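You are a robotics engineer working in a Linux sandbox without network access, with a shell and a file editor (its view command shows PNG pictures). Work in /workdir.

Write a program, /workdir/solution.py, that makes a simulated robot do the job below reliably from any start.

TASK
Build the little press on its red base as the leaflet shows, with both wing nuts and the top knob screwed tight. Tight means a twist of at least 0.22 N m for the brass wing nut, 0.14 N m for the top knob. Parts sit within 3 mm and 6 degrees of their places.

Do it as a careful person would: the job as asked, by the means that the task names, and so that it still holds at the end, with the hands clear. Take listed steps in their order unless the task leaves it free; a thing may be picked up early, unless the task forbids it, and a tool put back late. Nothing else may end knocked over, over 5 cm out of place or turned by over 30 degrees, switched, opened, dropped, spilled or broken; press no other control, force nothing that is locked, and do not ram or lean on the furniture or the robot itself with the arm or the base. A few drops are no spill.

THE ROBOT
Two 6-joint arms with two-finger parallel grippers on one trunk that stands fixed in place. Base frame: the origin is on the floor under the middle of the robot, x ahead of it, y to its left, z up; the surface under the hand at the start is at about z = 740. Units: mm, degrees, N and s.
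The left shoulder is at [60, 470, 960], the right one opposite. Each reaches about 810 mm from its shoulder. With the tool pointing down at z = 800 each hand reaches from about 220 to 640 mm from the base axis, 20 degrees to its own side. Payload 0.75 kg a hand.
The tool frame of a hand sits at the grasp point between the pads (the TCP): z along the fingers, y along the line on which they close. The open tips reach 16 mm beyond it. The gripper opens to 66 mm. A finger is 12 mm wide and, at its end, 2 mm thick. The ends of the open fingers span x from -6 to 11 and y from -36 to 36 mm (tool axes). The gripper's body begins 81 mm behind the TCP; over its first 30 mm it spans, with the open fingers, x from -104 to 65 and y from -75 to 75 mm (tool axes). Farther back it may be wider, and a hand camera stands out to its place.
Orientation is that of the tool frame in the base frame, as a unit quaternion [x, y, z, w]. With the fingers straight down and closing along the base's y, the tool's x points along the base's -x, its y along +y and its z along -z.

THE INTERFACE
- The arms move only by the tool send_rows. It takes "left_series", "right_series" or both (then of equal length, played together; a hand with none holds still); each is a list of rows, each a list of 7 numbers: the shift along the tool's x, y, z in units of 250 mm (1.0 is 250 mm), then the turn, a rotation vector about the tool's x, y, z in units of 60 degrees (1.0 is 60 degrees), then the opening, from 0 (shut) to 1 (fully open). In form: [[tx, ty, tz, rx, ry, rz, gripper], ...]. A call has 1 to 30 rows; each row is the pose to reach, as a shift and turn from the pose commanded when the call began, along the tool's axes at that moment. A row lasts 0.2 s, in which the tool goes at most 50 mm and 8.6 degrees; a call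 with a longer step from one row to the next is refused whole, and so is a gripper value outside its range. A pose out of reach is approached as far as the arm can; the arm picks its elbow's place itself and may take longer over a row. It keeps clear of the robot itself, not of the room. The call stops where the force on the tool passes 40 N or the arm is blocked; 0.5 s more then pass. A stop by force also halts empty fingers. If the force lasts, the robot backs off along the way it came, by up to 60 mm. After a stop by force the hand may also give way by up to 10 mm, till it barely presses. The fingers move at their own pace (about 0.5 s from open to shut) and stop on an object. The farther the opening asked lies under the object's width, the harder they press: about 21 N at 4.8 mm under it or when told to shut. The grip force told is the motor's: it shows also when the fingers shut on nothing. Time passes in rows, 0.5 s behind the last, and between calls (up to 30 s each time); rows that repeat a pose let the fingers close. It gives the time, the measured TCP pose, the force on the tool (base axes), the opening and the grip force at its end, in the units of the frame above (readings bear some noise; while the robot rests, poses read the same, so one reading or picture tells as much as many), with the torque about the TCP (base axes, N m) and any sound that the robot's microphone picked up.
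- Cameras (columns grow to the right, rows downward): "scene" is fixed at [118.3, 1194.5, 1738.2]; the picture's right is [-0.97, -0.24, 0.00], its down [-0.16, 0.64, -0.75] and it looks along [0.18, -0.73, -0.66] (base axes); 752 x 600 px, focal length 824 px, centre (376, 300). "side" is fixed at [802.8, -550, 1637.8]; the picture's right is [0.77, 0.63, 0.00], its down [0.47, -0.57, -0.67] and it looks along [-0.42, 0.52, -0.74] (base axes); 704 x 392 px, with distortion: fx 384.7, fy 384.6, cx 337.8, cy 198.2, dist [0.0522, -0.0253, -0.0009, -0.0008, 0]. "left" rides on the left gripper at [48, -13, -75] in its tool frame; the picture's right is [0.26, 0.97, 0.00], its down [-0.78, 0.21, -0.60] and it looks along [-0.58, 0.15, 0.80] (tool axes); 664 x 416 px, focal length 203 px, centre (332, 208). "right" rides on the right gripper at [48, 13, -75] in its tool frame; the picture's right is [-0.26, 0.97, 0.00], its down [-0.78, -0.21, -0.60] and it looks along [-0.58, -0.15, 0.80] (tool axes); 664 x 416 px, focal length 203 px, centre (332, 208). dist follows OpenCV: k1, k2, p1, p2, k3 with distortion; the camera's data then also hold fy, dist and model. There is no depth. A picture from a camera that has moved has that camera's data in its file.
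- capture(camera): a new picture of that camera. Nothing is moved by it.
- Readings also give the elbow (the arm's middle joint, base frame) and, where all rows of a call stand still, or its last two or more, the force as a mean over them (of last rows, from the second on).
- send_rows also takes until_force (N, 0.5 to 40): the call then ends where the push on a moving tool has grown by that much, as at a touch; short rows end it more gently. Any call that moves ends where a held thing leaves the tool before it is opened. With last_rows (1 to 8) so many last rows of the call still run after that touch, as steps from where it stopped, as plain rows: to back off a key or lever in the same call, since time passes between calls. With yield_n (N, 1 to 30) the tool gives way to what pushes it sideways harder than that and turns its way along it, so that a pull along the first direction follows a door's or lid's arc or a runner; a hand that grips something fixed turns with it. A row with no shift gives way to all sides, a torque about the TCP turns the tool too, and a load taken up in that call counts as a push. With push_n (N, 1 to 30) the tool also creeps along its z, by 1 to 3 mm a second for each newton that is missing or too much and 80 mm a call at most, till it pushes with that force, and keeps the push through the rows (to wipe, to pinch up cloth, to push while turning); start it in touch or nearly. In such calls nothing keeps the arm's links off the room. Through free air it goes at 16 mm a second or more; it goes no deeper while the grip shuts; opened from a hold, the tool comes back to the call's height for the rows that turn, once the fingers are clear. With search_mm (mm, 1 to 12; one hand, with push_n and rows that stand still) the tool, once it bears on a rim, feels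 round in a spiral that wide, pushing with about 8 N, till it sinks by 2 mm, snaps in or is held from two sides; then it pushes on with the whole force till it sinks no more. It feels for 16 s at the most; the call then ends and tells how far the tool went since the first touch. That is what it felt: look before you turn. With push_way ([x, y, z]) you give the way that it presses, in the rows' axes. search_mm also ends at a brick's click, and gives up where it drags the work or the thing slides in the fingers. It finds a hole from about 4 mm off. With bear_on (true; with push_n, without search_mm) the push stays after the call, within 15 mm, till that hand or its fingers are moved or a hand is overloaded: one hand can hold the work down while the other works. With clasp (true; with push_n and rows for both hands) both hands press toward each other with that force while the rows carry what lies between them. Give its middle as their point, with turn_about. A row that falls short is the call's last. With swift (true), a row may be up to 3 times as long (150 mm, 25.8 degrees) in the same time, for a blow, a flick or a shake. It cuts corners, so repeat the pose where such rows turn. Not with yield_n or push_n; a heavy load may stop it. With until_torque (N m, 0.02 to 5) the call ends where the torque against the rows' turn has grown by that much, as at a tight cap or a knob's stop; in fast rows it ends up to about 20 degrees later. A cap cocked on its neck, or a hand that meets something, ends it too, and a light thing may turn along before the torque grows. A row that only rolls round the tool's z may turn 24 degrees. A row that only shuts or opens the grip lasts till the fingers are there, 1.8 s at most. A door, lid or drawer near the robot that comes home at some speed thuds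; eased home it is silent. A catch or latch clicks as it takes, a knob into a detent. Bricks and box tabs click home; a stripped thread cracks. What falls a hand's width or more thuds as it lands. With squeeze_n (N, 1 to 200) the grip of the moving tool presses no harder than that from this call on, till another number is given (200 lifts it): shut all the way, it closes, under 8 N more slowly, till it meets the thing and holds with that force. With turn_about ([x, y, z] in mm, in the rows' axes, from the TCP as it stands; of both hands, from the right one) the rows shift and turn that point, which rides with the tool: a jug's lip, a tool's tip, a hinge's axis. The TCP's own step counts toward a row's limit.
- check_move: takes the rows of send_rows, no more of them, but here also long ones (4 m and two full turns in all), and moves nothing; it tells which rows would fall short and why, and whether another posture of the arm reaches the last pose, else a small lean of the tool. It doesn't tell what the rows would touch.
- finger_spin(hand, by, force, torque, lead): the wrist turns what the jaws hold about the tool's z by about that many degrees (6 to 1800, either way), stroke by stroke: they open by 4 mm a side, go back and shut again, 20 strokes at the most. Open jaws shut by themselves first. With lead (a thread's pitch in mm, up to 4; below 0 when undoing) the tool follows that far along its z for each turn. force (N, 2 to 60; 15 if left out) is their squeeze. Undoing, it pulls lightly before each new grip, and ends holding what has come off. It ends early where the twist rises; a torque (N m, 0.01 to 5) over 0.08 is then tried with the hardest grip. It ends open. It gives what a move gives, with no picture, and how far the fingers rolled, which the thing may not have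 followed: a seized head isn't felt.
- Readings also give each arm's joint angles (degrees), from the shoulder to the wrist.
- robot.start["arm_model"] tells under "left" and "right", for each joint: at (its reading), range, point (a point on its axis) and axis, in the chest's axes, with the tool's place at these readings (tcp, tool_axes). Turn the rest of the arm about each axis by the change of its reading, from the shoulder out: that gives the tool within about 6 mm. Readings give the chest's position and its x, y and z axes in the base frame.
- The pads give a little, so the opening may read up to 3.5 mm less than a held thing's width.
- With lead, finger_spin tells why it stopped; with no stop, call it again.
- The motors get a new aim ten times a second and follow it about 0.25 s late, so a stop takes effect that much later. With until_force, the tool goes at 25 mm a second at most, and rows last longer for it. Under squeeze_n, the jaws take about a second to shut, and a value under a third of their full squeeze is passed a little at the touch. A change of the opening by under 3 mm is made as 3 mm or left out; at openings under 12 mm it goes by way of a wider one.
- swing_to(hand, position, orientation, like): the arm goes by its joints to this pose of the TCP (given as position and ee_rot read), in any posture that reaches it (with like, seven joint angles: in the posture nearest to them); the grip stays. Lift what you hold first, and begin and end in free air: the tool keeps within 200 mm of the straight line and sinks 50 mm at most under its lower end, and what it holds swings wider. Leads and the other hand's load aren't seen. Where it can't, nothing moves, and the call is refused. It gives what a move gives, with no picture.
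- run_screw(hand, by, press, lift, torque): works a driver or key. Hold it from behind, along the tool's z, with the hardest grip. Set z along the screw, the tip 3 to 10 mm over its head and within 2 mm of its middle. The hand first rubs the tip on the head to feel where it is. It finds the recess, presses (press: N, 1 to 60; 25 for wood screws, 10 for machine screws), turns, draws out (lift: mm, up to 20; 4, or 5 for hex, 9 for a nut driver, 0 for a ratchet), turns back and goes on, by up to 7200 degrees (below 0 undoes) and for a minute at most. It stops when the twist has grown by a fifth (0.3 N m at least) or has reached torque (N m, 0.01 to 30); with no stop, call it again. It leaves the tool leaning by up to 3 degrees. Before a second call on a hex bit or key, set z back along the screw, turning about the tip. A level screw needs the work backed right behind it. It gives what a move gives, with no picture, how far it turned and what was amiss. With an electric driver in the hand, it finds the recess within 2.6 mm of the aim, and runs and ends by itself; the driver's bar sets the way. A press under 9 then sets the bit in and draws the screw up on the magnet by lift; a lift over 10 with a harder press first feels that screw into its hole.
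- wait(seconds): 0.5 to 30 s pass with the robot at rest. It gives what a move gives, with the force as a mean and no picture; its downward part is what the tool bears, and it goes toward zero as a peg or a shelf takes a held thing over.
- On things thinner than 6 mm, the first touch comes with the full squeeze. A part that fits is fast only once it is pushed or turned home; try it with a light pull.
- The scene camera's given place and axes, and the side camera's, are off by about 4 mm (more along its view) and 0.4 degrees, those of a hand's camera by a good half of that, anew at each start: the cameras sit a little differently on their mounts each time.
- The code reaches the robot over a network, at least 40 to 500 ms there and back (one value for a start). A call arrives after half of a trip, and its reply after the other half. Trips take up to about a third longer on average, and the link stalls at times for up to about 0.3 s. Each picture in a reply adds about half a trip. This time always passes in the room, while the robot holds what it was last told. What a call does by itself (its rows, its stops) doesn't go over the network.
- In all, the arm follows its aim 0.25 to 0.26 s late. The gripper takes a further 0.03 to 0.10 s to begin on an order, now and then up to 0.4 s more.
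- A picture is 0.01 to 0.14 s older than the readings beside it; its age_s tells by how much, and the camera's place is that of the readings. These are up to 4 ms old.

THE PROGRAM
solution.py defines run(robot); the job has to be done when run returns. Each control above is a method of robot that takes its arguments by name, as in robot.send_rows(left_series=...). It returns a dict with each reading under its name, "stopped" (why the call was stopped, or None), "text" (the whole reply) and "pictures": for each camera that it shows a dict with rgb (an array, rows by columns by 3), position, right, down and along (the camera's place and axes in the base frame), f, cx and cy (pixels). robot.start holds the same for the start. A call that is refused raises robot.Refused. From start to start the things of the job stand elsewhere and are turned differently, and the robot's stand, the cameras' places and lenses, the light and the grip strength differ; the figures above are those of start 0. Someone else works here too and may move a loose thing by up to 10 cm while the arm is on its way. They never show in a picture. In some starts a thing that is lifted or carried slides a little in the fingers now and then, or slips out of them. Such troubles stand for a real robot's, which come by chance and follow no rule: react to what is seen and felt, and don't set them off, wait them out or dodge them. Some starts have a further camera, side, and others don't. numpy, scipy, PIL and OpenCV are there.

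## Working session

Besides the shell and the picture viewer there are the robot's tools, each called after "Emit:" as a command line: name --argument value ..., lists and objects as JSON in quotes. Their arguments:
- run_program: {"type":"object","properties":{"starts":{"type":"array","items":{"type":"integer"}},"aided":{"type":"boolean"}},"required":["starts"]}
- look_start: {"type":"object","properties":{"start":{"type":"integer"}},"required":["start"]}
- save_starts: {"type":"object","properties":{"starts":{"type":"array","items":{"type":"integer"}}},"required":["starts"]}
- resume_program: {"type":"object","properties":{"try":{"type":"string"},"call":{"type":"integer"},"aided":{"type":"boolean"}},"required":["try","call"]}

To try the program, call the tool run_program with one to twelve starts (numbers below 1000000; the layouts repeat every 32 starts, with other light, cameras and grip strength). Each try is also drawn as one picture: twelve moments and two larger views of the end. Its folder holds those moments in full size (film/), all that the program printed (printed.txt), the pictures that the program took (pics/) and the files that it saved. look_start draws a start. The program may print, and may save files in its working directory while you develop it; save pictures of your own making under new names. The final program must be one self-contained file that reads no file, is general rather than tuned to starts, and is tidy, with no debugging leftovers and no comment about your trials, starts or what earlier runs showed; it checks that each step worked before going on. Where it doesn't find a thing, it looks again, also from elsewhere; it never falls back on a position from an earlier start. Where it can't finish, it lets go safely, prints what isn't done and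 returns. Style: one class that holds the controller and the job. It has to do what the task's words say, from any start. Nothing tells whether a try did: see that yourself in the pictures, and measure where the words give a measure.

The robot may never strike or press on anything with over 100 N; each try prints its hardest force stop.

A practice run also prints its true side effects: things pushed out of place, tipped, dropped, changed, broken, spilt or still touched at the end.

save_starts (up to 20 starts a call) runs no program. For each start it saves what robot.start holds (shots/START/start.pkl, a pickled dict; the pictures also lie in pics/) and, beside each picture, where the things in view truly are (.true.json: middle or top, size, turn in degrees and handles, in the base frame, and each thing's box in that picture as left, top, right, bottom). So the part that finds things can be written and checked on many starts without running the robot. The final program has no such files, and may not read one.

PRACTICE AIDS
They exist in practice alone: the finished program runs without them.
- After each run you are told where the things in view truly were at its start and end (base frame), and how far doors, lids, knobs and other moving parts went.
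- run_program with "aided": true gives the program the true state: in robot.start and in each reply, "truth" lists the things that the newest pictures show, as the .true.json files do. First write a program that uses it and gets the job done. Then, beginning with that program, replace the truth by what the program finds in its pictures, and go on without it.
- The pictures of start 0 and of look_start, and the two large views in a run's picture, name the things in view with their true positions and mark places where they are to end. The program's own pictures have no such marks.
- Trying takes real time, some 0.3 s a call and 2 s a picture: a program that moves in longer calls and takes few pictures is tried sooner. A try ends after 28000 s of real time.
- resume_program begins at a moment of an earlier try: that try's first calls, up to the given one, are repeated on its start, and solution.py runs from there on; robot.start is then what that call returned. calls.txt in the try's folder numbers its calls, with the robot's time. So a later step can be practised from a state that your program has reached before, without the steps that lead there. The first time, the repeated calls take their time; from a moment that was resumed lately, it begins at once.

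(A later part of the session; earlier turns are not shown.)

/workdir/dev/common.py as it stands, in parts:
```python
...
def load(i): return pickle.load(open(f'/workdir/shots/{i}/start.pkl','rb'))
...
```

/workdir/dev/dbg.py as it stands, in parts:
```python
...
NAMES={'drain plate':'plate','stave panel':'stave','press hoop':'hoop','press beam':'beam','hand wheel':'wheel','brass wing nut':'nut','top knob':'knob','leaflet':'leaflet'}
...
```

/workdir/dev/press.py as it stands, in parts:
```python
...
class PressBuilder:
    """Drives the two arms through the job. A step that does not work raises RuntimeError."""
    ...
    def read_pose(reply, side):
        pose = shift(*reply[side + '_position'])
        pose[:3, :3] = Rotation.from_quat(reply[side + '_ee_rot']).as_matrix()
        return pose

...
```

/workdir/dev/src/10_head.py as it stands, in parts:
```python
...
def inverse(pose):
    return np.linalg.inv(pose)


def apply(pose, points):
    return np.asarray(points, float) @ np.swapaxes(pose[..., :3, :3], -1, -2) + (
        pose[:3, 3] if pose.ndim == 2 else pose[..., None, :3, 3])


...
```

```bash
cd /workdir/runs
grep -E "stave" 022_start4/printed.txt | cut -c1-190 | grep -v "^\S* \S* *new" | head -90
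```

```text
111 234s  ADVANCE stave
111 234s  > pick_up stave left cost 1.1 seat 0 lean 19 19 w8 [452.2 212.2 739.7 y27 t0] -> [512.1 41.5 754.0 y0 t0] cpu 0
113 239s   fit stave q0.54 w153 [451.0 213.7 739.9 y27 t0] moved [-0.4  1.9  0.2 -0.2 -0.1  0.1] true [448 221 780] y27 t0 z[740 820]
115 242s   fit stave q0.58 w136 [450.8 213.9 740.2 y27 t0] moved [-0.   0.3  0.3  0.  -0.  -0. ] true [448 221 780] y27 t0 z[740 820]
123 250s   fit stave q0.58 w99 [449.4 213.3 756.5 y27 t0] moved [ 0.4 -0.5 -0.5 -0.4 -0.4  0.2] true [446 220 796] y27 t0 z[756 837]
125 256s   fit stave q0.58 w99 [508.7 41.0 786.0 y-0 t0] moved [ 0.1  0.1  0.4 -0.2 -0.1  0.2] true [505  48 826] y0 t0 z[786 866]
127 259s   fit stave q0.57 w99 [511.0 41.5 773.1 y-0 t0] moved [ 0.   0.1  0.2 -0.  -0.   0. ] true [507  48 812] y0 t0 z[772 852]
140 273s   fit stave q0.56 w160 [511.2 42.4 754.6 y-0 t1] moved [-1.   0.8  0.4 -0.8  0.  -0.4] true [508  51 794] y0 t0 z[754 834]
140 273s  ADVANCE stave
140 273s  > pick_up stave left cost 3.2 seat 4 lean 30 30 w8 [523.8 246.8 739.9 y-73 t0] -> [477.5 -6.1 754.0 y-72 t0] cpu 0
142 279s   fit stave q0.61 w171 [523.5 248.4 739.5 y-71 t0] moved [-1.7  0.2 -0.3  0.3 -0.   2.2] true [521 259 780] y-71 t0 z[740 820]
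144 282s   fit stave q0.60 w156 [523.4 248.4 739.5 y-71 t0] moved [-0.  -0.  -0.1 -0.  -0.  -0.1] true [521 259 780] y-71 t0 z[740 820]
152 290s   fit stave q0.63 w99 [523.0 250.0 754.1 y-70 t1] moved [ 0.2  0.4 -0.2  0.5 -0.3  0.2] true [520 260 794] y-70 t0 z[754 834]
154 296s   fit stave q0.64 w92 [477.9 -4.9 788.4 y-72 t1] moved [-0.3 -0.1  0.1  0.1  0.1  0.1] true [476   5 829] y-72 t0 z[789 869]
156 298s   fit stave q0.61 w93 [476.9 -7.4 772.9 y-72 t0] moved [-0.  -0.   0.1 -0.  -0.   0.1] true [475   3 813] y-72 t1 z[773 854]
171 314s   fit stave q0.59 w133 [477.3 -6.0 753.8 y-71 t0] moved [-0.5 -0.1 -0.   0.4 -0.1  1. ] true [476   4 794] y-71 t0 z[754 834]
171 314s  ADVANCE stave
171 314s  > pick_up stave left cost 0.8 seat 1 lean 0 0 w8 [336.4 119.3 740.1 y107 t0] -> [477.5 89.0 754.0 y72 t0] cpu 0
173 317s   fit stave q0.52 w92 [336.8 119.9 740.4 y108 t1] moved [ 0.4 -0.6  0.3  0.4 -0.9  0.7] true [335 126 780] y107 t0 z[740 820]
175 320s   fit stave q0.42 w87 [336.4 120.0 740.6 y108 t1] moved [ 0.2  0.4  0.1 -0.2 -0.3 -0. ] true [335 126 780] y107 t0 z[740 820]
181 326s   fit stave q0.37 w71 [337.0 119.6 758.0 y108 t1] moved [-0.5 -0.  -0.2 -0.1  0.4  0.1] true [336 125 797] y109 t0 z[757 837]
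183 332s   fit stave q0.45 w73 [478.5 88.3 786.0 y73 t0] moved [ 0.1  0.1  0.8  0.1 -0.2  0.2] true [476  95 824] y73 t2 z[784 865]
185 334s   fit stave q0.44 w73 [478.2 88.8 772.4 y72 t0] moved [ 0.   0.1  0.2  0.  -0.   0.1] true [475  96 811] y73 t2 z[770 851]
203 356s   fit stave q0.56 w83 [476.0 89.0 759.9 y73 t1] moved [-0.4  1.7  5.7  0.5 -0.2  1.3] true [475  95 794] y73 t0 z[754 834]
stave: it does not sit right
225 401s  ADVANCE stave
225 401s  > pick_up stave left cost 3.2 seat 1 lean 0 0 w8 [475.8 89.2 759.7 y73 t1] -> [477.5 89.0 754.0 y72 t0] cpu 0
227 412s   fit stave q0.51 w80 [475.7 89.2 759.8 y72 t1] moved [-0.1  0.1  0.1  0.1 -0.3 -1. ] true [475  95 794] y73 t0 z[754 834]
229 415s   fit stave q0.50 w89 [475.6 89.4 759.7 y73 t1] moved [ 0.2  0.2 -0.1  0.   0.1  0.3] true [475  95 794] y73 t0 z[754 834]
234 421s   fit stave q0.42 w73 [475.7 88.5 773.5 y73 t1] moved [-1.9 -1.7 -3.6 -1.1  1.  -0.1] true [474  95 811] y74 t1 z[770 851]
236 423s   fit stave q0.53 w46 [492.9 77.4 785.9 y71 t16] moved [ -7.7 -19.4  -1.5 -14.7   5.6   0. ] true [476  97 825] y73 t0 z[784 865]
stave: out of reach
260 476s  ADVANCE stave
260 476s  > pick_up stave left cost 1.4 seat 1 lean 10 10 w8 [460.6 519.3 739.8 y-120 t0] -> [477.5 89.0 754.0 y72 t0] cpu 0
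stave: there is no free way
321 616s  ADVANCE stave
321 616s  > pick_up stave left cost 3.0 seat 1 lean 9 10 w8 [347.3 209.8 740.2 y-58 t0] -> [477.5 89.0 754.0 y72 t0] cpu 0
stave: there is no free way
382 750s  ADVANCE stave
382 750s  > pick_up stave left cost 3.0 seat 1 lean 29 29 w8 [460.6 519.3 739.8 y-120 t0] -> [477.5 89.0 754.0 y72 t0] cpu 0
384 757s   fit stave q0.58 w95 [460.5 521.5 740.2 y-122 t0] moved [-1.9 -1.2  0.3  0.1 -0.2 -1.6] true [458 532 780] y-120 t0 z[740 820]
386 760s   fit stave q0.54 w88 [460.9 520.7 740.3 y-122 t0] moved [ 0.5  0.7  0.1 -0.1 -0.1 -0.4] true [458 532 780] y-120 t0 z[740 820]
393 767s   fit stave q0.62 w83 [449.8 522.9 757.9 y-122 t8] moved [ 3.9 -9.8 -0.2 -7.4 -2.9  0.1] true [458 532 798] y-122 t0 z[758 838]
396 776s   fit stave q0.48 w76 [477.0 91.0 787.8 y72 t0] moved [-0.2  0.2  0.6  0.1  0.1 -0.1] true [470  97 829] y71 t8 z[785 873]
398 779s   fit stave q0.50 w77 [476.8 90.6 775.0 y72 t0] moved [ 0.1 -0.5  1.3 -0.2 -0.  -0. ] true [470  97 815] y71 t8 z[771 859]
412 799s   fit stave q0.49 w75 [477.3 89.2 772.6 y71 t1] moved [ 0.3 -0.9  1.1 -0.5 -0.2 -0.1] true [472  95 813] y70 t4 z[772 855]
414 801s   fit stave q0.51 w76 [475.6 91.4 773.6 y72 t0] moved [ 0.1 -0.2  1.1 -0.3 -0.2 -0. ] true [471  97 813] y71 t4 z[771 855]
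427 821s   fit stave q0.45 w76 [478.8 88.7 773.8 y72 t1] moved [ 0.3 -0.6  0.5 -0.5 -0.2 -0. ] true [474  94 814] y70 t1 z[774 854]
429 824s   fit stave q0.50 w51 [475.3 73.0 770.9 y68 t12] moved [-14.8  -4.1  -0.9  -2.8  11.3  -3.9] true [473  94 812] y70 t2 z[771 853]
445 847s   fit stave q0.41 w73 [448.0 83.4 771.1 y78 t22] moved [-12.   27.2  -3.3  20.9   9.8   4.8] true [475  99 820] y74 t13 z[778 861]
447 850s   fit stave q0.35 w58 [472.0 109.4 777.5 y84 t13] moved [ 18.6  10.7   2.8   3.3 -12.7  12.8] true [484 100 831] y76 t30 z[783 880]
467 871s   fit stave q0.16 w133 [477.5 89.6 753.6 y72 t1] moved [ 0.2  0.  -0.1  0.  -0.7 -0.5] true [469  72 796] y73 t54 z[753 840]
stave: it is not in its place
489 919s  ADVANCE stave
489 919s  > pick_up stave left cost 3.1 seat 1 lean 30 29 w8 [347.3 209.8 740.2 y-58 t0] -> [477.5 89.0 754.0 y72 t0] cpu 0
491 934s   fit stave q0.60 w98 [348.8 210.6 741.2 y-60 t0] moved [ 0.1  1.7  1.   0.2 -0.3 -1.9] true [343 220 780] y-59 t0 z[740 820]
493 937s   fit stave q0.55 w89 [348.8 210.6 741.1 y-60 t0] moved [-0.  -0.  -0.  -0.1  0.2  0.2] true [343 220 780] y-59 t0 z[740 820]
499 943s   fit stave q0.60 w85 [340.4 203.8 757.3 y-60 t8] moved [  4.7 -11.2  -0.9  -7.4  -3.1   0. ] true [343 221 797] y-60 t1 z[757 837]
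502 954s   fit stave q0.48 w80 [479.2 94.0 789.8 y73 t1] moved [ 0.2 -0.6  1.  -0.3 -0.1 -0. ] true [471 100 829] y72 t8 z[786 873]
504 956s   fit stave q0.49 w85 [490.5 97.9 774.4 y73 t8] moved [ 4.2 -8.9  2.3 -6.8 -3.2  0.2] true [479 104 815] y73 t2 z[774 855]
521 980s   fit stave q0.50 w81 [477.3 87.2 771.3 y72 t1] moved [-0.5  0.5  1.7 -0.4 -0.  -0.2] true [472  93 812] y71 t3 z[770 854]
523 983s   fit stave q0.53 w81 [476.6 87.6 775.2 y72 t0] moved [ 0.1 -0.5  0.7 -0.2 -0.  -0.1] true [472  94 816] y71 t4 z[773 858]
538 1005s   fit stave q0.48 w84 [479.7 88.0 776.6 y72 t2] moved [ 0.2 -1.2  1.5 -1.  -0.2 -0.1] true [475  94 817] y70 t2 z[776 858]
540 1008s   fit stave q0.46 w86 [474.0 88.8 772.7 y72 t1] moved [-0.3  0.4  0.3  0.4  0.2 -0.1] true [471  95 813] y71 t3 z[771 854]
556 1030s   fit stave q0.46 w85 [476.2 88.0 774.2 y71 t1] moved [ 0.8 -0.8  0.7 -0.6 -0.6  0. ] true [474  93 815] y70 t2 z[774 857]
558 1033s   fit stave q0.48 w101 [474.9 87.4 774.7 y71 t0] moved [ 0.4 -0.3  1.  -0.2 -0.3 -0. ] true [473  93 815] y70 t2 z[774 856]
571 1046s   fit stave q0.47 w91 [476.1 91.8 766.7 y72 t2] moved [ 2.2  2.3 12.6 -0.3 -1.8 -0.3] true [474  95 794] y71 t0 z[754 834]
stave: it does not sit right
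Not done: stave, hoop, beam, nut, wheel, knob
```

```bash
cd /workdir/dev; python show.py 022_start4 152 181 183 203 236 393 571 499 140 size=480 cols=3; python show.py 022_start4 152 181 183 203 236 393 571 499 140 size=480 cols=3 raw out=b
```

```text
(no output)
```

View /workdir/view/a.png

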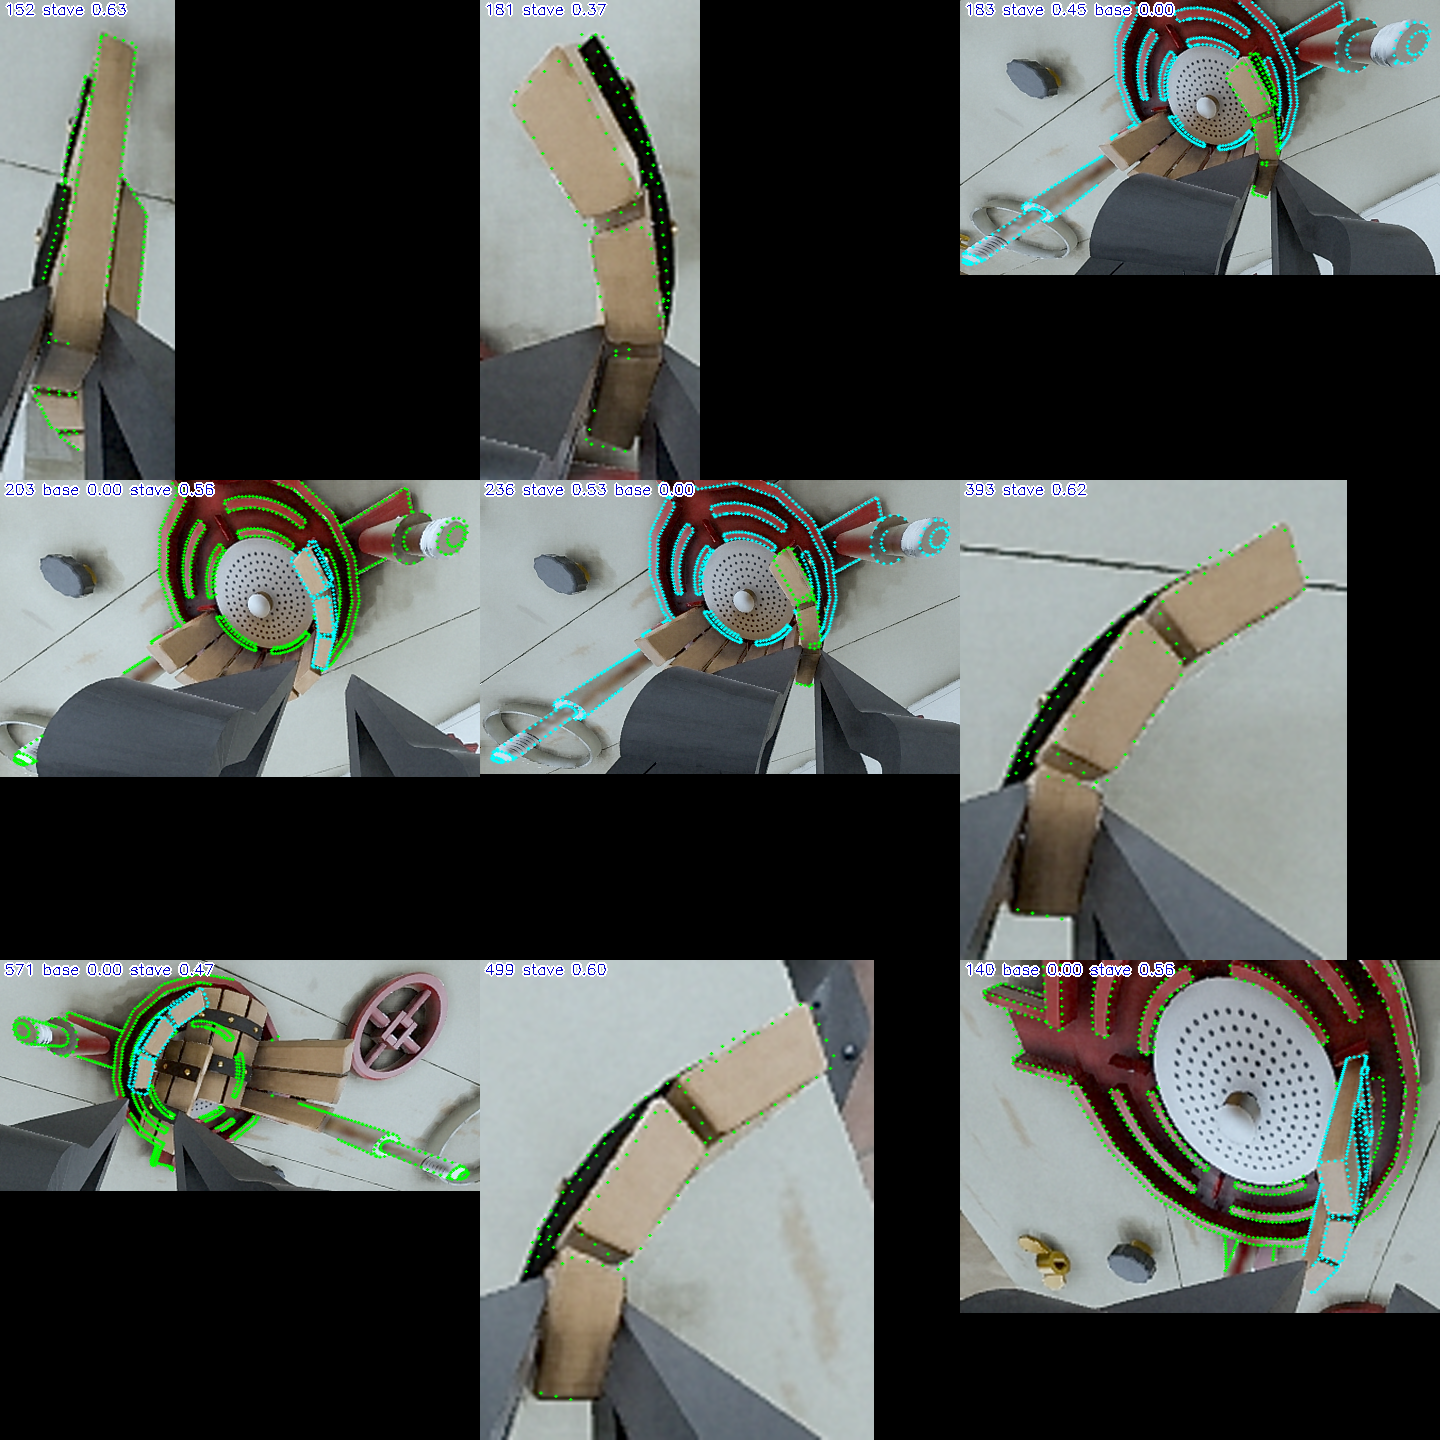

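View /workdir/view/b.png

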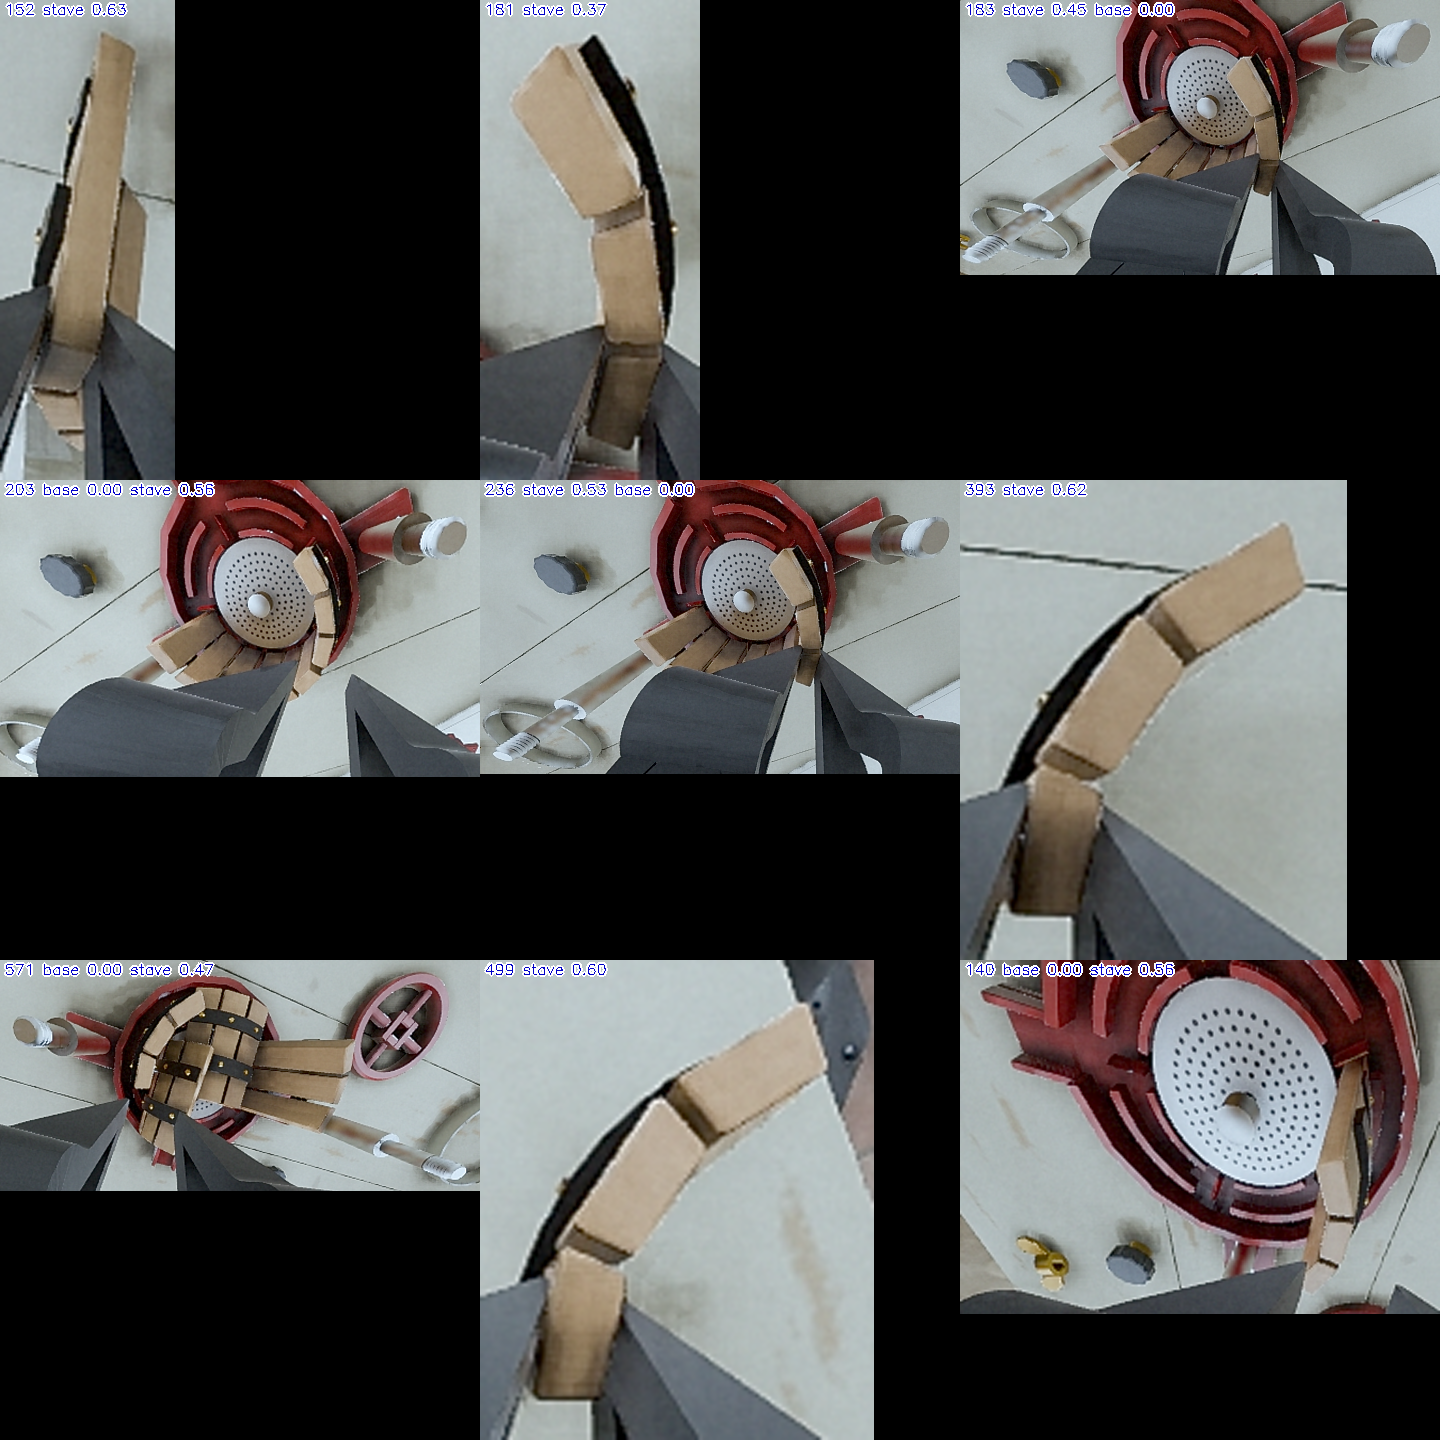

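```bash
cd /workdir/dev; cat > holds.py <<'E'
from dbg import *
import sys,re
# true motion of held parts relative to the tool
for run in sys.argv[1:]:
    calls=pickle.load(open(f'/workdir/runs/{run}/calls.pkl','rb'))
    T=None; held={}; out=[]
    for n,name,kw,r in calls:
        T=r.get('truth') or T
        if name=='capture' or 'left_position' not in r: continue
        for side in('left','right'):
            tool=PressBuilder.read_pose(r,side); g=r[side+'_finger_gap']; f=r[side+'_grasp_force']
            if f>10 and g>1.5:
                c=[t for t in T if t['name'] in NAMES and t['name']!='leaflet']
                t=min(c,key=lambda t:np.linalg.norm(np.array(t['centre'])-tool[:3,3]))
                rel=apply(inverse(tool),np.array(t['centre'],float))
                if side in held:
                    h=held[side]; d=rel-h['rel']
                    if np.linalg.norm(d)>3.5: h['ev'].append('%d:%s t%d z%d'%(n,d.round(0).astype(int),t['tilt'],tool[2,3]))
                    h['rel']=rel; h['end']=r['time_s']
                else: held[side]=dict(n=n,t=r['time_s'],end=r['time_s'],name=NAMES[t['name']],rel=rel,ev=[])
            elif side in held:
                h=held.pop(side); slip=f>10
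                out.append('%s@%d %.0fs %s%s'%(h['name'],h['n'],h['end']-h['t'],' '.join(h['ev'][:4]),' SLIP@%d t+%.0f'%(n,r['time_s']-h['t']) if slip else ''))
    print(run,' | '.join(out))
E
python holds.py 022_start{1,2,4,5,8,10,6,7,9,11}; grep -h "left the tool" ../runs/022_start*/printed.txt | wc -l
```

```text
022_start1 plate@59 23s  | stave@89 21s  | stave@118 35s 121:[-7 -1 -1] t8 z926 | stave@174 108s  | stave@277 44s 280:[-9 -1 -3] t1 z864 299:[9 2 2] t1 z849 | stave@338 14s 341:[ 9 -8  0] t2 z845 | stave@358 28s  | stave@387 22s 390:[-13  -4   0] t0 z866 | stave@414 27s 
022_start2 plate@56 20s  | stave@82 23s 85:[-6  1  0] t1 z889 | stave@111 12s  | stave@132 61s  | stave@187 25s 190:[ 2 -6 -1] t2 z861 | stave@219 15s 222:[-4  4  0] t1 z847 | stave@241 1s  SLIP@244 t+4 | stave@275 11s  | stave@298 22s 
022_start4 nut@62 18s 65:[ 6  1 -1] t97 z791 | plate@87 27s  | stave@121 21s  | stave@150 22s  | stave@179 28s  | stave@232 14s 239:[-3 -7  4] t5 z1084 | stave@391 103s 394:[ 0 -4  4] t8 z902 446:[ 0 -3  3] t30 z857 448:[ 2 -2 -2] t27 z853 | stave@497 102s 500:[-1 -1  5] t16 z1025 503:[ 7 -1  0] t1 z858
022_start5 plate@56 32s 59:[-4 -8 -1] t57 z934 60:[-3 20  2] t2 z805 | stave@90 26s 93:[-2  3 -1] t0 z869 | stave@127 24s 130:[10 -4 -1] t1 z861 | stave@155 0s  | stave@189 23s  | stave@219 19s  | stave@269 0s  | stave@304 39s 307:[ -4 -10  -2] t7 z866 326:[1 7 2] t0 z841 | stave@365 78s 368:[-5 -7 -1] t0 z866 418:[6 7 2] t2 z845 | stave@460 90s 
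022_start8 plate@58 21s  | stave@85 125s 152:[-2 -3  5] t27 z968 153:[-2  3  1] t2 z843 | stave@192 20s  | stave@222 32s 225:[6 1 2] t1 z874 | stave@254 24s 257:[0 3 2] t4 z872 | stave@305 66s  | stave@387 113s 392:[ 0 -4  3] t18 z859 | stave@498 26s 501:[-4  0 -1] t0 z871 | stave@526 14s 
022_start10 plate@59 46s  | stave@98 23s 101:[ 5 -3  0] t0 z868 | stave@128 26s 131:[ 2 -5  3] t0 z863 | stave@158 26s 161:[7 9 1] t0 z868 | stave@187 19s 190:[  5 -13   6] t2 z897 | stave@210 31s 213:[13 16  5] t1 z918 | stave@241 25s 244:[-5 -3  2] t1 z862 | hoop@269 29s 272:[ 3 11 -5] t2 z878 286:[-33 -32  39] t0 z846 | beam@299 39s 302:[-4  7 -4] t0 z938 | nut@345 21s 348:[  2 -17  -2] t28 z906 | nut@371 27s 374:[-8 11  1] t1 z942 386:[ 5 -4  0] t0 z918 | nut@479 18s 482:[ 7 -1 -4] t38 z793 | nut@500 39s 503:[ 6 11  3] t1 z942 518:[8 0 0] t0 z918
022_start6 beam@56 42s 59:[3 2 1] t1 z939 | nut@103 18s 106:[-4  2  0] t36 z842 | nut@127 28s 130:[-3 -3  1] t1 z949 145:[ 2  3 -2] t0 z920 | nut@416 1s  SLIP@419 t+5 | nut@454 9s 457:[ 9 -8 -8] t34 z782 SLIP@462 t+11
022_start7 wheel@64 15s 67:[ 2  4 -2] t3 z825 | beam@87 28s  | nut@129 11s 132:[ 0 -3  3] t33 z783 | nut@148 19s  | nut@287 13s  | nut@309 53s  | nut@426 0s 
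022_start9 beam@58 40s  | nut@107 20s 110:[0 4 1] t38 z956 | nut@133 26s 136:[ 3 -4  0] t1 z947 | nut@245 14s  | nut@269 36s  | wheel@445 29s  | knob@479 10s  | knob@521 10s 
022_start11 beam@55 25s  | nut@95 12s 98:[ 7  6 -3] t37 z792 | nut@117 22s 120:[-1  4  1] t1 z946 | nut@220 14s 223:[-2 -2 -4] t93 z880 | nut@246 14s 249:[ 6  9 -3] t39 z794 257:[10  0 -9] t2 z762 | nut@288 18s  | wheel@379 22s  | knob@408 30s 
8
```

```bash
cd /workdir/runs; for s in 1 2 4 5 8 10 6 7 9 11; do grep -B4 -A2 "left the tool" 022_start$s/printed.txt | cut -c1-170 | sed "s/^/s$s /"; done | head -80; grep -n "slipped" 022_start*/printed.txt | cut -c1-100
```

```text
s2 243 394s   fit stave q0.47 w111 [308.5 27.0 756.6 y-149 t1] moved [-0.5  0.8 -0.1  0.2  0.5 -0.1] true [313  34 796] y-149 t1 z[756 836]
s2 243 394s   in hand [-0.8 -0.1 -2.4  0.8 -0.6  0.1]
s2 243 394s  < pick_up True
s2 243 394s  > fit_in 
s2 244 397s   STOPPED stopped in row 7 (left hand): the held thing left the tool; the commanded pose is now the measured one
s2 244 397s   TEXT ['heard: thud']
s2 244 397s   !! fit_in it slipped out of the fingers
s5 157 313s   fit stave q0.16 w111 [414.7 91.1 759.0 y-37 t1] moved [-0.4 -2.7 -0.3 -1.3  0.1 -0.1] true [396  95 780] y-35 t1 z[740 820]
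s5 157 313s   in hand [ 1.8 -0.  -0.1 -0.  -0.3  0. ]
s5 157 313s  < pick_up True
s5 157 313s  > fit_in 
s5 158 315s   STOPPED stopped in row 1 (right hand): the held thing left the tool; the commanded pose is now the measured one
s5 158 315s   !! fit_in it slipped out of the fingers
s5 stave: it slipped out of the fingers
s6 418 843s   fit nut q0.59 w114 [311.3 126.9 767.6 y0 t90] moved [ 0.1  0.4 -1.   0.4 -0.2 -0.6] true [312 119 768] y0 t90 z[759 777]
s6 418 843s   in hand [ 0.6  0.1 -4.1  1.6  0.2  0.2]
s6 418 843s  < pick_up True
s6 418 843s  > relay 
s6 419 846s   STOPPED stopped in row 6 (left hand): the held thing left the tool; the commanded pose is now the measured one
s6 419 846s   !! relay it slipped out of the fingers
s6 nut: it slipped out of the fingers
s6 --
s6 456 918s  < pick_up True
s6 456 918s  > relay 
s6 458 923s   fit nut q0.70 w118 [313.5 292.0 769.0 y-57 t35] moved [ 0.1  0.1  0.4 -0.1 -0.  -0.3] true [308 293 778] y-57 t34 z[760 796]
s6 458 923s   in hand [ 1.1 -0.1 -2.4 16.3 -1.2 -8. ]
s6 462 928s   STOPPED stopped in row 1 (left hand): the held thing left the tool; the commanded pose is now the measured one
s6 462 928s   lower (0.8 0.3 3.4|4) (-0.1 0.2 0.4|5) [ 0.3 -0.4  0.1]
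s6 462 928s   !! relay it slipped out of the fingers
s9 355 654s    roll -29.9 -> -31.1 twist 0.12 gap 26.1 F [1.3, 1.5, -3.3] z 905.3 true [ 410 -138  897] y-56 t0 z[886 909]
s9 356 655s    roll -26.4 -> -29.7 twist 0.43 gap 26.7 F [2.1, 1.3, 0.1] z 905.4 true [ 410 -138  897] y-56 t0 z[886 909]
s9 357 656s    roll -22.9 -> -28.7 twist 0.88 gap 27.0 F [4.7, 1.5, -0.1] z 905.5 true [ 410 -138  897] y-57 t0 z[886 909]
s9 357 656s   < tighten 0.82
s9 358 657s   STOPPED stopped in row 1 (right hand): the held thing left the tool; the commanded pose is now the measured one
s9 358 657s   roll -40.7 -> -40.9 twist -0.04 gap 25.5 F [-3.6, -3.5, -0.9] z 906.0 true [ 410 -138  897] y-57 t0 z[886 909]
s9 360 659s   base error [ 0.2 -0.2  0.1  0.   0.  -0. ]
s9 --
s9 432 802s    roll 0.8 -> -1.3 twist 0.17 gap 25.8 F [11.3, 9.5, -1.4] z 906.1 true [ 410 -138  897] y-86 t0 z[886 909]
s9 433 803s    roll 4.3 -> -0.1 twist 0.59 gap 26.4 F [1.2, 0.1, -0.5] z 906.2 true [ 410 -138  897] y-86 t0 z[886 909]
s9 434 804s    roll 7.8 -> 0.9 twist 1.02 gap 26.7 F [5.0, 2.5, -0.1] z 906.2 true [ 410 -138  897] y-86 t0 z[886 909]
s9 434 804s   < tighten 0.96
s9 435 805s   STOPPED stopped in row 1 (right hand): the held thing left the tool; the commanded pose is now the measured one
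s9 435 805s   roll -11.1 -> -11.6 twist -0.00 gap 25.5 F [-4.2, -3.5, -1.7] z 906.4 true [ 410 -138  897] y-86 t0 z[886 909]
s9 437 806s   base error [ 0.1 -0.3  0.1  0.  -0.   0. ]
s11 248 413s  < pick_up True
s11 248 413s  > relay 
s11 250 419s   fit nut q0.51 w108 [304.9 -39.1 768.4 y85 t42] moved [-0.3 -0.1 -1.2  7.3 -0.8  1.3] true [310 -42 781] y87 t39 z[763 799]
s11 250 419s   in hand [  0.9  -0.8   4.1 -13.6   2.9  -9.3]
s11 257 426s   STOPPED stopped in row 1 (right hand): the held thing left the tool; the commanded pose is now the measured one
s11 257 426s   lower (0.7 0.2 3.2|4) (0.3 -0.6 0.7|4) (-0.2 -1.1 -2.7|4) (-0.3 -1.4 -4.3|6) (0.3 0.1 -4.7|8) [-0.1  0.2 -0.3]
s11 257 426s   !! relay it slipped out of the fingers
s11 --
s11 366 624s    roll -27.5 -> -29.8 twist 0.35 gap 26.7 F [7.6, 5.4, -3.3] z 905.3 true [ 410 -238  897] y115 t0 z[886 909]
s11 367 624s    roll -24.0 -> -28.6 twist 0.67 gap 27.0 F [0.1, 0.2, -5.7] z 905.4 true [ 410 -238  897] y115 t0 z[886 909]
s11 368 625s    roll -20.5 -> -26.1 twist 0.87 gap 27.0 F [2.1, -1.2, -6.5] z 905.4 true [ 410 -238  897] y113 t0 z[886 909]
s11 368 625s   < tighten 0.81
s11 369 627s   STOPPED stopped in row 1 (right hand): the held thing left the tool; the commanded pose is now the measured one
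s11 369 627s   roll -38.1 -> -38.2 twist 0.03 gap 25.4 F [-1.5, -1.1, -0.2] z 905.6 true [ 410 -238  897] y113 t0 z[886 909]
s11 371 628s   base error [ 0.1 -0.1  0.  -0.  -0.  -0. ]
022_start11/printed.txt:201:257 426s   !! relay it slipped out of the fingers
022_start11/printed.txt:202:nut: it slipped out of the fingers
022_start2/printed.txt:194:244 397s   !! fit_in it slipped out of the fingers
022_start2/printed.txt:195:stave: it slipped out of the fingers
022_start5/printed.txt:112:158 315s   !! fit_in it slipped out of the fingers
022_start5/printed.txt:113:stave: it slipped out of the fingers
022_start6/printed.txt:347:419 846s   !! relay it slipped out of the fingers
022_start6/printed.txt:348:nut: it slipped out of the fingers
022_start6/printed.txt:373:462 928s   !! relay it slipped out of the fingers
022_start6/printed.txt:374:nut: it slipped out of the fingers
```

```bash
cd /workdir/runs; cat > ../dev/lg.sh <<'E'
#!/bin/bash
# lg.sh run from to [regex]
f=/workdir/runs/$1/log.txt; [ -f $f ] || f=/workdir/runs/$1/printed.txt
awk -v a=$2 -v b=$3 '{n=$1+0; if (n>0) c=n; if (c>=a && c<=b) print}' $f | grep -E "${4:-.}" | sed 's/  */ /g' | cut -c1-${W:-210}
E
chmod +x ../dev/lg.sh; for s in 1 2 5 8 10; do echo "== $s"; ../dev/lg.sh 022_start$s 0 9999 "pick_up stave|!!|wiggle" | sed 's/ cpu.*//' | awk '/wiggle/{printf "w%s ", $NF; next} {print ""; printf "%s", $0}' | cut -c1-150; echo; done
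```

```text
== 1

79 198s > pick_up stave right cost 3.1 seat 1 lean 30 30 w8 [344.2 78.8 740.0 y75 t0] -> [431.0 -10.2 754.0 y72 t0]
108 236s > pick_up stave left cost 2.9 seat 0 lean 30 30 w8 [448.0 178.2 740.1 y-10 t0] -> [465.6 -57.8 754.0 y0 t0]w2.0 
143 297s !! fit_in it does not sit right
165 345s > pick_up stave right cost 0.4 seat 0 lean 8 10 w8 [465.7 -61.3 751.8 y-1 t1] -> [465.6 -57.8 754.0 y0 t0]w0.1 w0.7 w0.5 w0.0 w-0.1 w0.3 w0.4
238 468s !! fit_in it does not go in
269 527s > pick_up stave left cost 5.7 seat 0 lean 30 30 w8 [444.0 301.2 740.0 y-38 t0] -> [465.6 -57.8 754.0 y0 t0]
297 582s !! fit_in the hand does not come to rest in its place
330 646s > pick_up stave left cost 5.7 seat None lean 0 0 w8 [340.1 216.6 739.9 y180 t0] -> [310.0 48.0 740.0 y-90 t0]
350 690s > pick_up stave right cost 1.2 seat 0 lean 10 10 w8 [310.6 49.6 740.0 y-89 t0] -> [465.6 -57.8 754.0 y0 t0]
378 741s > pick_up stave left cost 1.2 seat 3 lean 19 19 w8 [445.3 302.9 738.8 y-37 t1] -> [375.1 -87.1 754.0 y-144 t0]
405 786s > pick_up stave right cost 5.3 seat 4 lean 29 30 w8 [298.8 177.3 740.0 y-4 t0] -> [431.0 -105.3 754.0 y-72 t0]w5.9 
456 888s > pick_up stave right cost 17.6 seat None lean 48 38 w57 [519.1 -26.6 746.3 y-93 t87] -> [560.0 -178.0 740.0 y90 t0]
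458 905s !! pick_up it is not where it was

== 2

74 169s > pick_up stave left cost 3.0 seat 0 lean 30 30 w8 [431.3 330.4 739.9 y130 t0] -> [508.6 -6.1 754.0 y0 t0]
103 207s > pick_up stave left cost 8.1 seat None lean 0 0 w8 [306.6 376.7 740.0 y41 t0] -> [311.8 31.0 740.0 y30 t0]
123 235s > pick_up stave left cost 3.0 seat 1 lean 30 30 w8 [306.1 29.1 740.8 y32 t1] -> [474.0 41.4 754.0 y72 t0]w1.6 w1.7 w1.3 w2.6 w5.6 
178 311s > pick_up stave left cost 4.6 seat 4 lean 30 30 w8 [512.1 217.1 740.0 y-134 t0] -> [474.0 -53.7 754.0 y-72 t0]
211 352s > pick_up stave left cost 9.3 seat None lean 29 30 w8 [597.6 107.8 740.0 y-52 t0] -> [308.2 29.0 740.0 y-150 t0]
233 382s > pick_up stave left cost 0.2 seat 2 lean 0 0 w8 [308.2 29.4 739.6 y-149 t0] -> [418.1 23.2 754.0 y144 t0]
244 397s !! fit_in it slipped out of the fingers
267 441s > pick_up stave right cost 11.8 seat None lean 29 29 w57 [582.4 -67.8 740.1 y66 t0] -> [550.0 -148.0 740.0 y90 t0]
289 473s > pick_up stave right cost 0.4 seat 2 lean 9 10 w8 [551.6 -149.6 740.2 y85 t1] -> [418.1 23.2 754.0 y144 t0]

== 5

79 190s > pick_up stave right cost 1.0 seat 0 lean 20 19 w8 [295.0 35.8 740.2 y-25 t0] -> [513.8 -56.4 754.0 y0 t0]
116 243s > pick_up stave left cost 2.9 seat 1 lean 30 30 w8 [653.9 143.4 739.9 y41 t0] -> [479.2 -8.8 754.0 y72 t0]w3.9 
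146 291s > pick_up stave right cost 2.9 seat 4 lean 29 30 w8 [416.6 91.6 740.1 y-37 t0] -> [479.2 -103.9 754.0 y-72 t0]
158 315s !! fit_in it slipped out of the fingers
181 362s > pick_up stave right cost 3.0 seat 4 lean 29 30 w8 [402.7 86.8 740.2 y-36 t0] -> [479.2 -103.9 754.0 y-72 t0]w5.2 
209 408s > pick_up stave left cost 1.8 seat 3 lean 20 19 w8 [528.4 122.9 740.0 y-117 t0] -> [423.3 -85.8 754.0 y-144 t0]
237 449s !! fit_in it does not sit right
259 495s > pick_up stave right cost 0.4 seat 3 lean 0 0 w8 [417.1 -68.7 740.0 y-148 t0] -> [423.3 -85.8 754.0 y-144 t0]
261 511s > pick_up stave right cost 0.6 seat 3 lean 9 10 w8 [419.2 -79.7 739.9 y-148 t1] -> [423.3 -85.8 754.0 y-144 t0]
270 525s !! pick_up the grip missed
292 570s > pick_up stave right cost 0.7 seat 3 lean 0 0 w8 [417.3 -70.6 739.9 y-147 t1] -> [423.3 -85.8 754.0 y-144 t0]
294 587s > pick_up stave left cost 3.5 seat 3 lean 30 30 w8 [462.9 247.6 739.9 y-129 t0] -> [423.3 -85.8 754.0 y-144 t0]
324 632s !! fit_in the hand does not come to rest in its place
357 690s > pick_up stave left cost 4.6 seat 3 lean 20 19 w8 [463.6 249.7 739.4 y-128 t1] -> [423.3 -85.8 754.0 y-144 t0]w0.2 w0.2 
416 776s !! fit_in the hand does not come to rest in its place
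451 837s > pick_up stave left cost 4.6 seat 3 lean 30 30 w8 [466.0 248.5 740.3 y-128 t0] -> [423.3 -85.8 754.0 y-144 t0]w0.3 w0.1 w0.5 w0.3 w6.7 w1.1 
527 950s !! fit_in it does not sit right

== 8

76 182s > pick_up stave left cost 3.1 seat 1 lean 29 29 w8 [292.6 387.6 740.3 y-32 t1] -> [424.6 -9.1 754.0 y72 t0]w0.4 w-0.0 w-0.1 w0.3 w0.1 w0.1 w0.
150 306s !! fit_in it does not go in
183 370s > pick_up stave left cost 3.2 seat 1 lean 30 30 w8 [570.5 60.3 739.8 y78 t0] -> [424.6 -9.1 754.0 y72 t0]
211 414s > pick_up stave right cost 1.2 seat 0 lean 19 19 w8 [336.1 92.0 740.0 y-68 t0] -> [459.1 -56.6 754.0 y0 t0]w0.2 w7.6 
245 473s > pick_up stave left cost 1.2 seat 3 lean 9 10 w8 [292.6 386.4 742.5 y-33 t1] -> [368.7 -86.0 754.0 y-144 t0]
275 517s !! fit_in it does not sit right
297 564s > pick_up stave right cost 0.4 seat 3 lean 0 0 w8 [367.0 -82.1 759.4 y-144 t0] -> [368.7 -86.0 754.0 y-144 t0]w0.3 w0.5 w0.7 w0.4 
357 654s !! fit_in it does not sit right
379 701s > pick_up stave right cost 0.7 seat 3 lean 0 0 w8 [369.1 -87.9 764.4 y-143 t1] -> [368.7 -86.0 754.0 y-144 t0]w0.7 w0.6 w0.4 w0.9 w0.5 w0.9 w
455 822s !! fit_in it does not go in
490 881s > pick_up stave left cost 1.8 seat 3 lean 19 19 w8 [444.3 341.3 739.7 y141 t0] -> [368.7 -86.0 754.0 y-144 t0]w4.7 
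517 934s > pick_up stave right cost 8.0 seat None lean 20 19 w8 [507.0 -21.6 740.1 y-99 t0] -> [490.0 -202.0 740.0 y-90 t0]

== 10
w0.4 w1.6 
88 227s > pick_up stave right cost 3.0 seat 1 lean 29 30 w8 [348.3 24.9 740.0 y96 t0] -> [440.5 8.4 754.0 y72 t0]
118 280s > pick_up stave right cost 1.0 seat 0 lean 19 19 w8 [310.3 113.0 740.0 y-4 t0] -> [475.1 -39.2 754.0 y0 t0]
149 326s > pick_up stave left cost 1.5 seat 3 lean 20 19 w8 [312.1 245.7 740.0 y117 t0] -> [384.6 -68.6 754.0 y-144 t0]
179 377s > pick_up stave left cost 7.0 seat None lean 10 10 w8 [455.4 89.6 740.1 y-82 t0] -> [310.0 62.0 740.0 y90 t0]
201 414s > pick_up stave right cost 0.6 seat 4 lean 10 10 w8 [310.1 61.8 740.1 y91 t0] -> [440.5 -86.7 754.0 y-72 t0]
233 472s > pick_up stave right cost 5.6 seat 2 lean 30 30 w8 [588.6 13.0 739.8 y111 t0] -> [384.6 -9.8 754.0 y144 t0]w0.1 w0.5 
```

```bash
cd /workdir/dev; W=260 ./lg.sh 022_start8 76 150 "" | grep -v "base error" | head -60; python show.py 022_start8 87-93 100-130 275 357 size=480 cols=3 
```

```text
76 182s fit plate q0.63 w954 [409.4 -56.3 754.4 y-29 t0] moved [ 0.2 0.1 0.7 0. -0. -0.1] true [410 -50 767] y-64 t0 z[754 781]
76 182s seat off [0.2 0. 0.7]
76 182s ADVANCE stave
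76 182s > pick_up stave left cost 3.1 seat 1 lean 29 29 w8 [292.6 387.6 740.3 y-32 t1] -> [424.6 -9.1 754.0 y72 t0] cpu 0
78 190s fit stave q0.56 w102 [291.9 388.1 740.3 y-33 t0] moved [-0.9 0. 0.1 0.1 -0.9 -1.4] true [292 395 780] y-33 t0 z[740 820]
78 190s lies [291.9 388.1 740.3 y-33 t0]
80 193s fit stave q0.52 w96 [291.7 388.1 740.4 y-34 t0] moved [-0.2 -0.2 0.1 0.1 -0.1 -0.2] true [292 395 780] y-33 t0 z[740 820]
84 198s settle S(0.1 -1.0 6.6) (0.1 -1.3 2.3|5) (-1.3 -0.7 0.2|2) (-1.2 -0.3 -0.1|1) [-0.4 -0. 0.1] elbow 138
85 199s gap 0 -> 8.0 force 32.8
87 200s fit stave q0.48 w70 [291.3 384.1 760.4 y-33 t4] moved [ 3.5 -2.2 2.4 -3.4 -2.6 -0.2] true [291 395 798] y-34 t0 z[757 838]
87 200s in hand [-1.4 -1.2 -2.2 1.3 4.4 0.7]
87 200s < pick_up True
87 200s > fit_in 
90 212s fit stave q0.40 w66 [402.8 -13.5 790.4 y72 t17] moved [-8.6 19.8 4.5 15.4 6.8 -0.7] true [423 -9 822] y71 t6 z[779 864]
90 212s in hand [ 1.2 -1.2 -8.6 0.6 -12.5 0.9]
92 215s fit stave q0.45 w59 [433.9 -8.5 769.7 y71 t7] moved [ 3.1 -9.3 -1.3 -6.6 -2.2 -0.8] true [435 -5 806] y72 t11 z[761 852]
92 215s in hand [-0.4 -1.5 -4.5 -0.3 -5.5 1.3]
96 221s settle S(1.9 1.5 7.8) (1.4 0.7 4.6|4) (-1.0 0.6 -0.8|3) (-0.8 -0.0 -1.0|4) [ 0.2 -0.4 0.1] elbow 68
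99 224s lower (-0.8 -0.4 11.2|5) (0.5 -1.0 11.5|6) (0.9 -1.3 11.5|9) [0.3 0.3 0.1]
100 229s wiggle sank 0.4
101 230s lower (2.7 -2.8 11.2|7) [0.7 0.5 0.5]
102 234s wiggle sank -0.0
103 235s lower (3.1 -1.7 11.1|8) [0.4 0.5 0.1]
105 236s fit stave q0.45 w62 [427.4 -10.7 772.1 y72 t0] moved [-0.1 -0.1 -0.4 0.1 0.1 -0.1] true [432 -7 809] y72 t3 z[767 851]
105 236s in hand [-0.5 -1.6 -4.1 -0.4 -5.7 1.4]
107 239s fit stave q0.45 w63 [424.6 -9.8 773.8 y72 t0] moved [-0. -0.1 -0.2 0. 0.1 -0.1] true [429 -6 811] y72 t3 z[769 852]
107 239s in hand [-0.5 -1.6 -3.9 -0.5 -5.7 1.5]
108 241s settle (-0.4 -0.0 1.9|4) [ 0.1 -0.2 0.3] elbow 68
111 244s lower (-0.7 1.1 11.1|3) (-0.6 1.0 9.8|5) (0.2 -0.2 10.0|8) [0.1 0.4 0.5]
112 249s wiggle sank -0.1
113 250s lower (1.3 -1.0 10.1|9) [0.1 0.7 0.5]
114 254s wiggle sank 0.3
115 255s lower (2.3 -1.8 9.9|9) [0.1 1. 0.5]
117 256s fit stave q0.41 w62 [426.6 -11.8 772.5 y71 t1] moved [-0.2 0. 0.2 -0.1 0. -0.2] true [430 -7 810] y72 t4 z[768 852]
117 256s in hand [-0.6 -1.6 -4.2 -0.7 -5.6 1.6]
119 259s fit stave q0.42 w62 [425.9 -12.3 773.8 y72 t1] moved [ 0. -0.1 0.2 -0.1 -0. -0.1] true [430 -7 811] y72 t3 z[769 852]
119 259s in hand [-0.5 -1.6 -4.3 -0.8 -5.5 1.6]
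124 265s settle (0.1 1.1 0.8|2) (-0.2 1.8 -0.5|2) (-0.2 1.3 -0.5|2) (-0.2 1.2 -0.7|1) (0.7 -0.4 0.5|2) [ 0.4 0.2 -0.3] elbow 67
128 269s lower (0.4 -2.4 11.9|2) (0.1 -1.2 10.3|3) (0.6 -1.2 10.3|6) (0.8 -1.6 10.3|7) [0.3 0.4 0.4]
129 274s wiggle sank 0.1
131 276s lower (1.9 -1.8 10.4|5) (1.9 -1.3 10.2|9) [ 0.4 0.6 -0.2]
132 280s wiggle sank 0.1
133 281s lower (2.2 -1.2 10.1|8) [ 0.4 0.6 -0.2]
135 282s fit stave q0.48 w62 [427.0 -10.3 773.1 y72 t0] moved [-0.1 -0.1 0.1 0.2 0.2 -0.1] true [430 -6 810] y73 t2 z[769 851]
135 282s in hand [-0. -1.6 -4.2 -0.9 -5.7 1.7]
137 284s fit stave q0.49 w63 [426.0 -9.2 772.4 y72 t0] moved [-0.1 -0. 0. 0. 0. -0.1] true [430 -5 809] y73 t2 z[768 851]
137 284s in hand [-0. -1.6 -4.2 -1. -5.7 1.7]
141 290s settle (1.4 0.5 3.9|4) (0.4 1.0 1.3|4) (-0.9 0.6 -3.1|2) (-0.5 0.3 -3.2|3) [ 0.3 -0. -0. ] elbow 68
144 293s lower (-0.5 -0.5 10.4|4) (-0.4 -0.7 10.2|7) (-0.1 -1.0 10.3|9) [ 0.5 0.2 -0.2]
145 297s wiggle sank 0.2
147 299s lower (1.9 -3.4 10.3|7) (1.8 -3.2 10.2|10) [0.6 0.6 0.2]
148 303s wiggle sank 0.2
149 304s lower (2.1 -2.5 9.9|11) [0.4 0.7 0. ]
150 306s !! fit_in it does not go in
stave: it does not go in
150 306s > withdraw 
```

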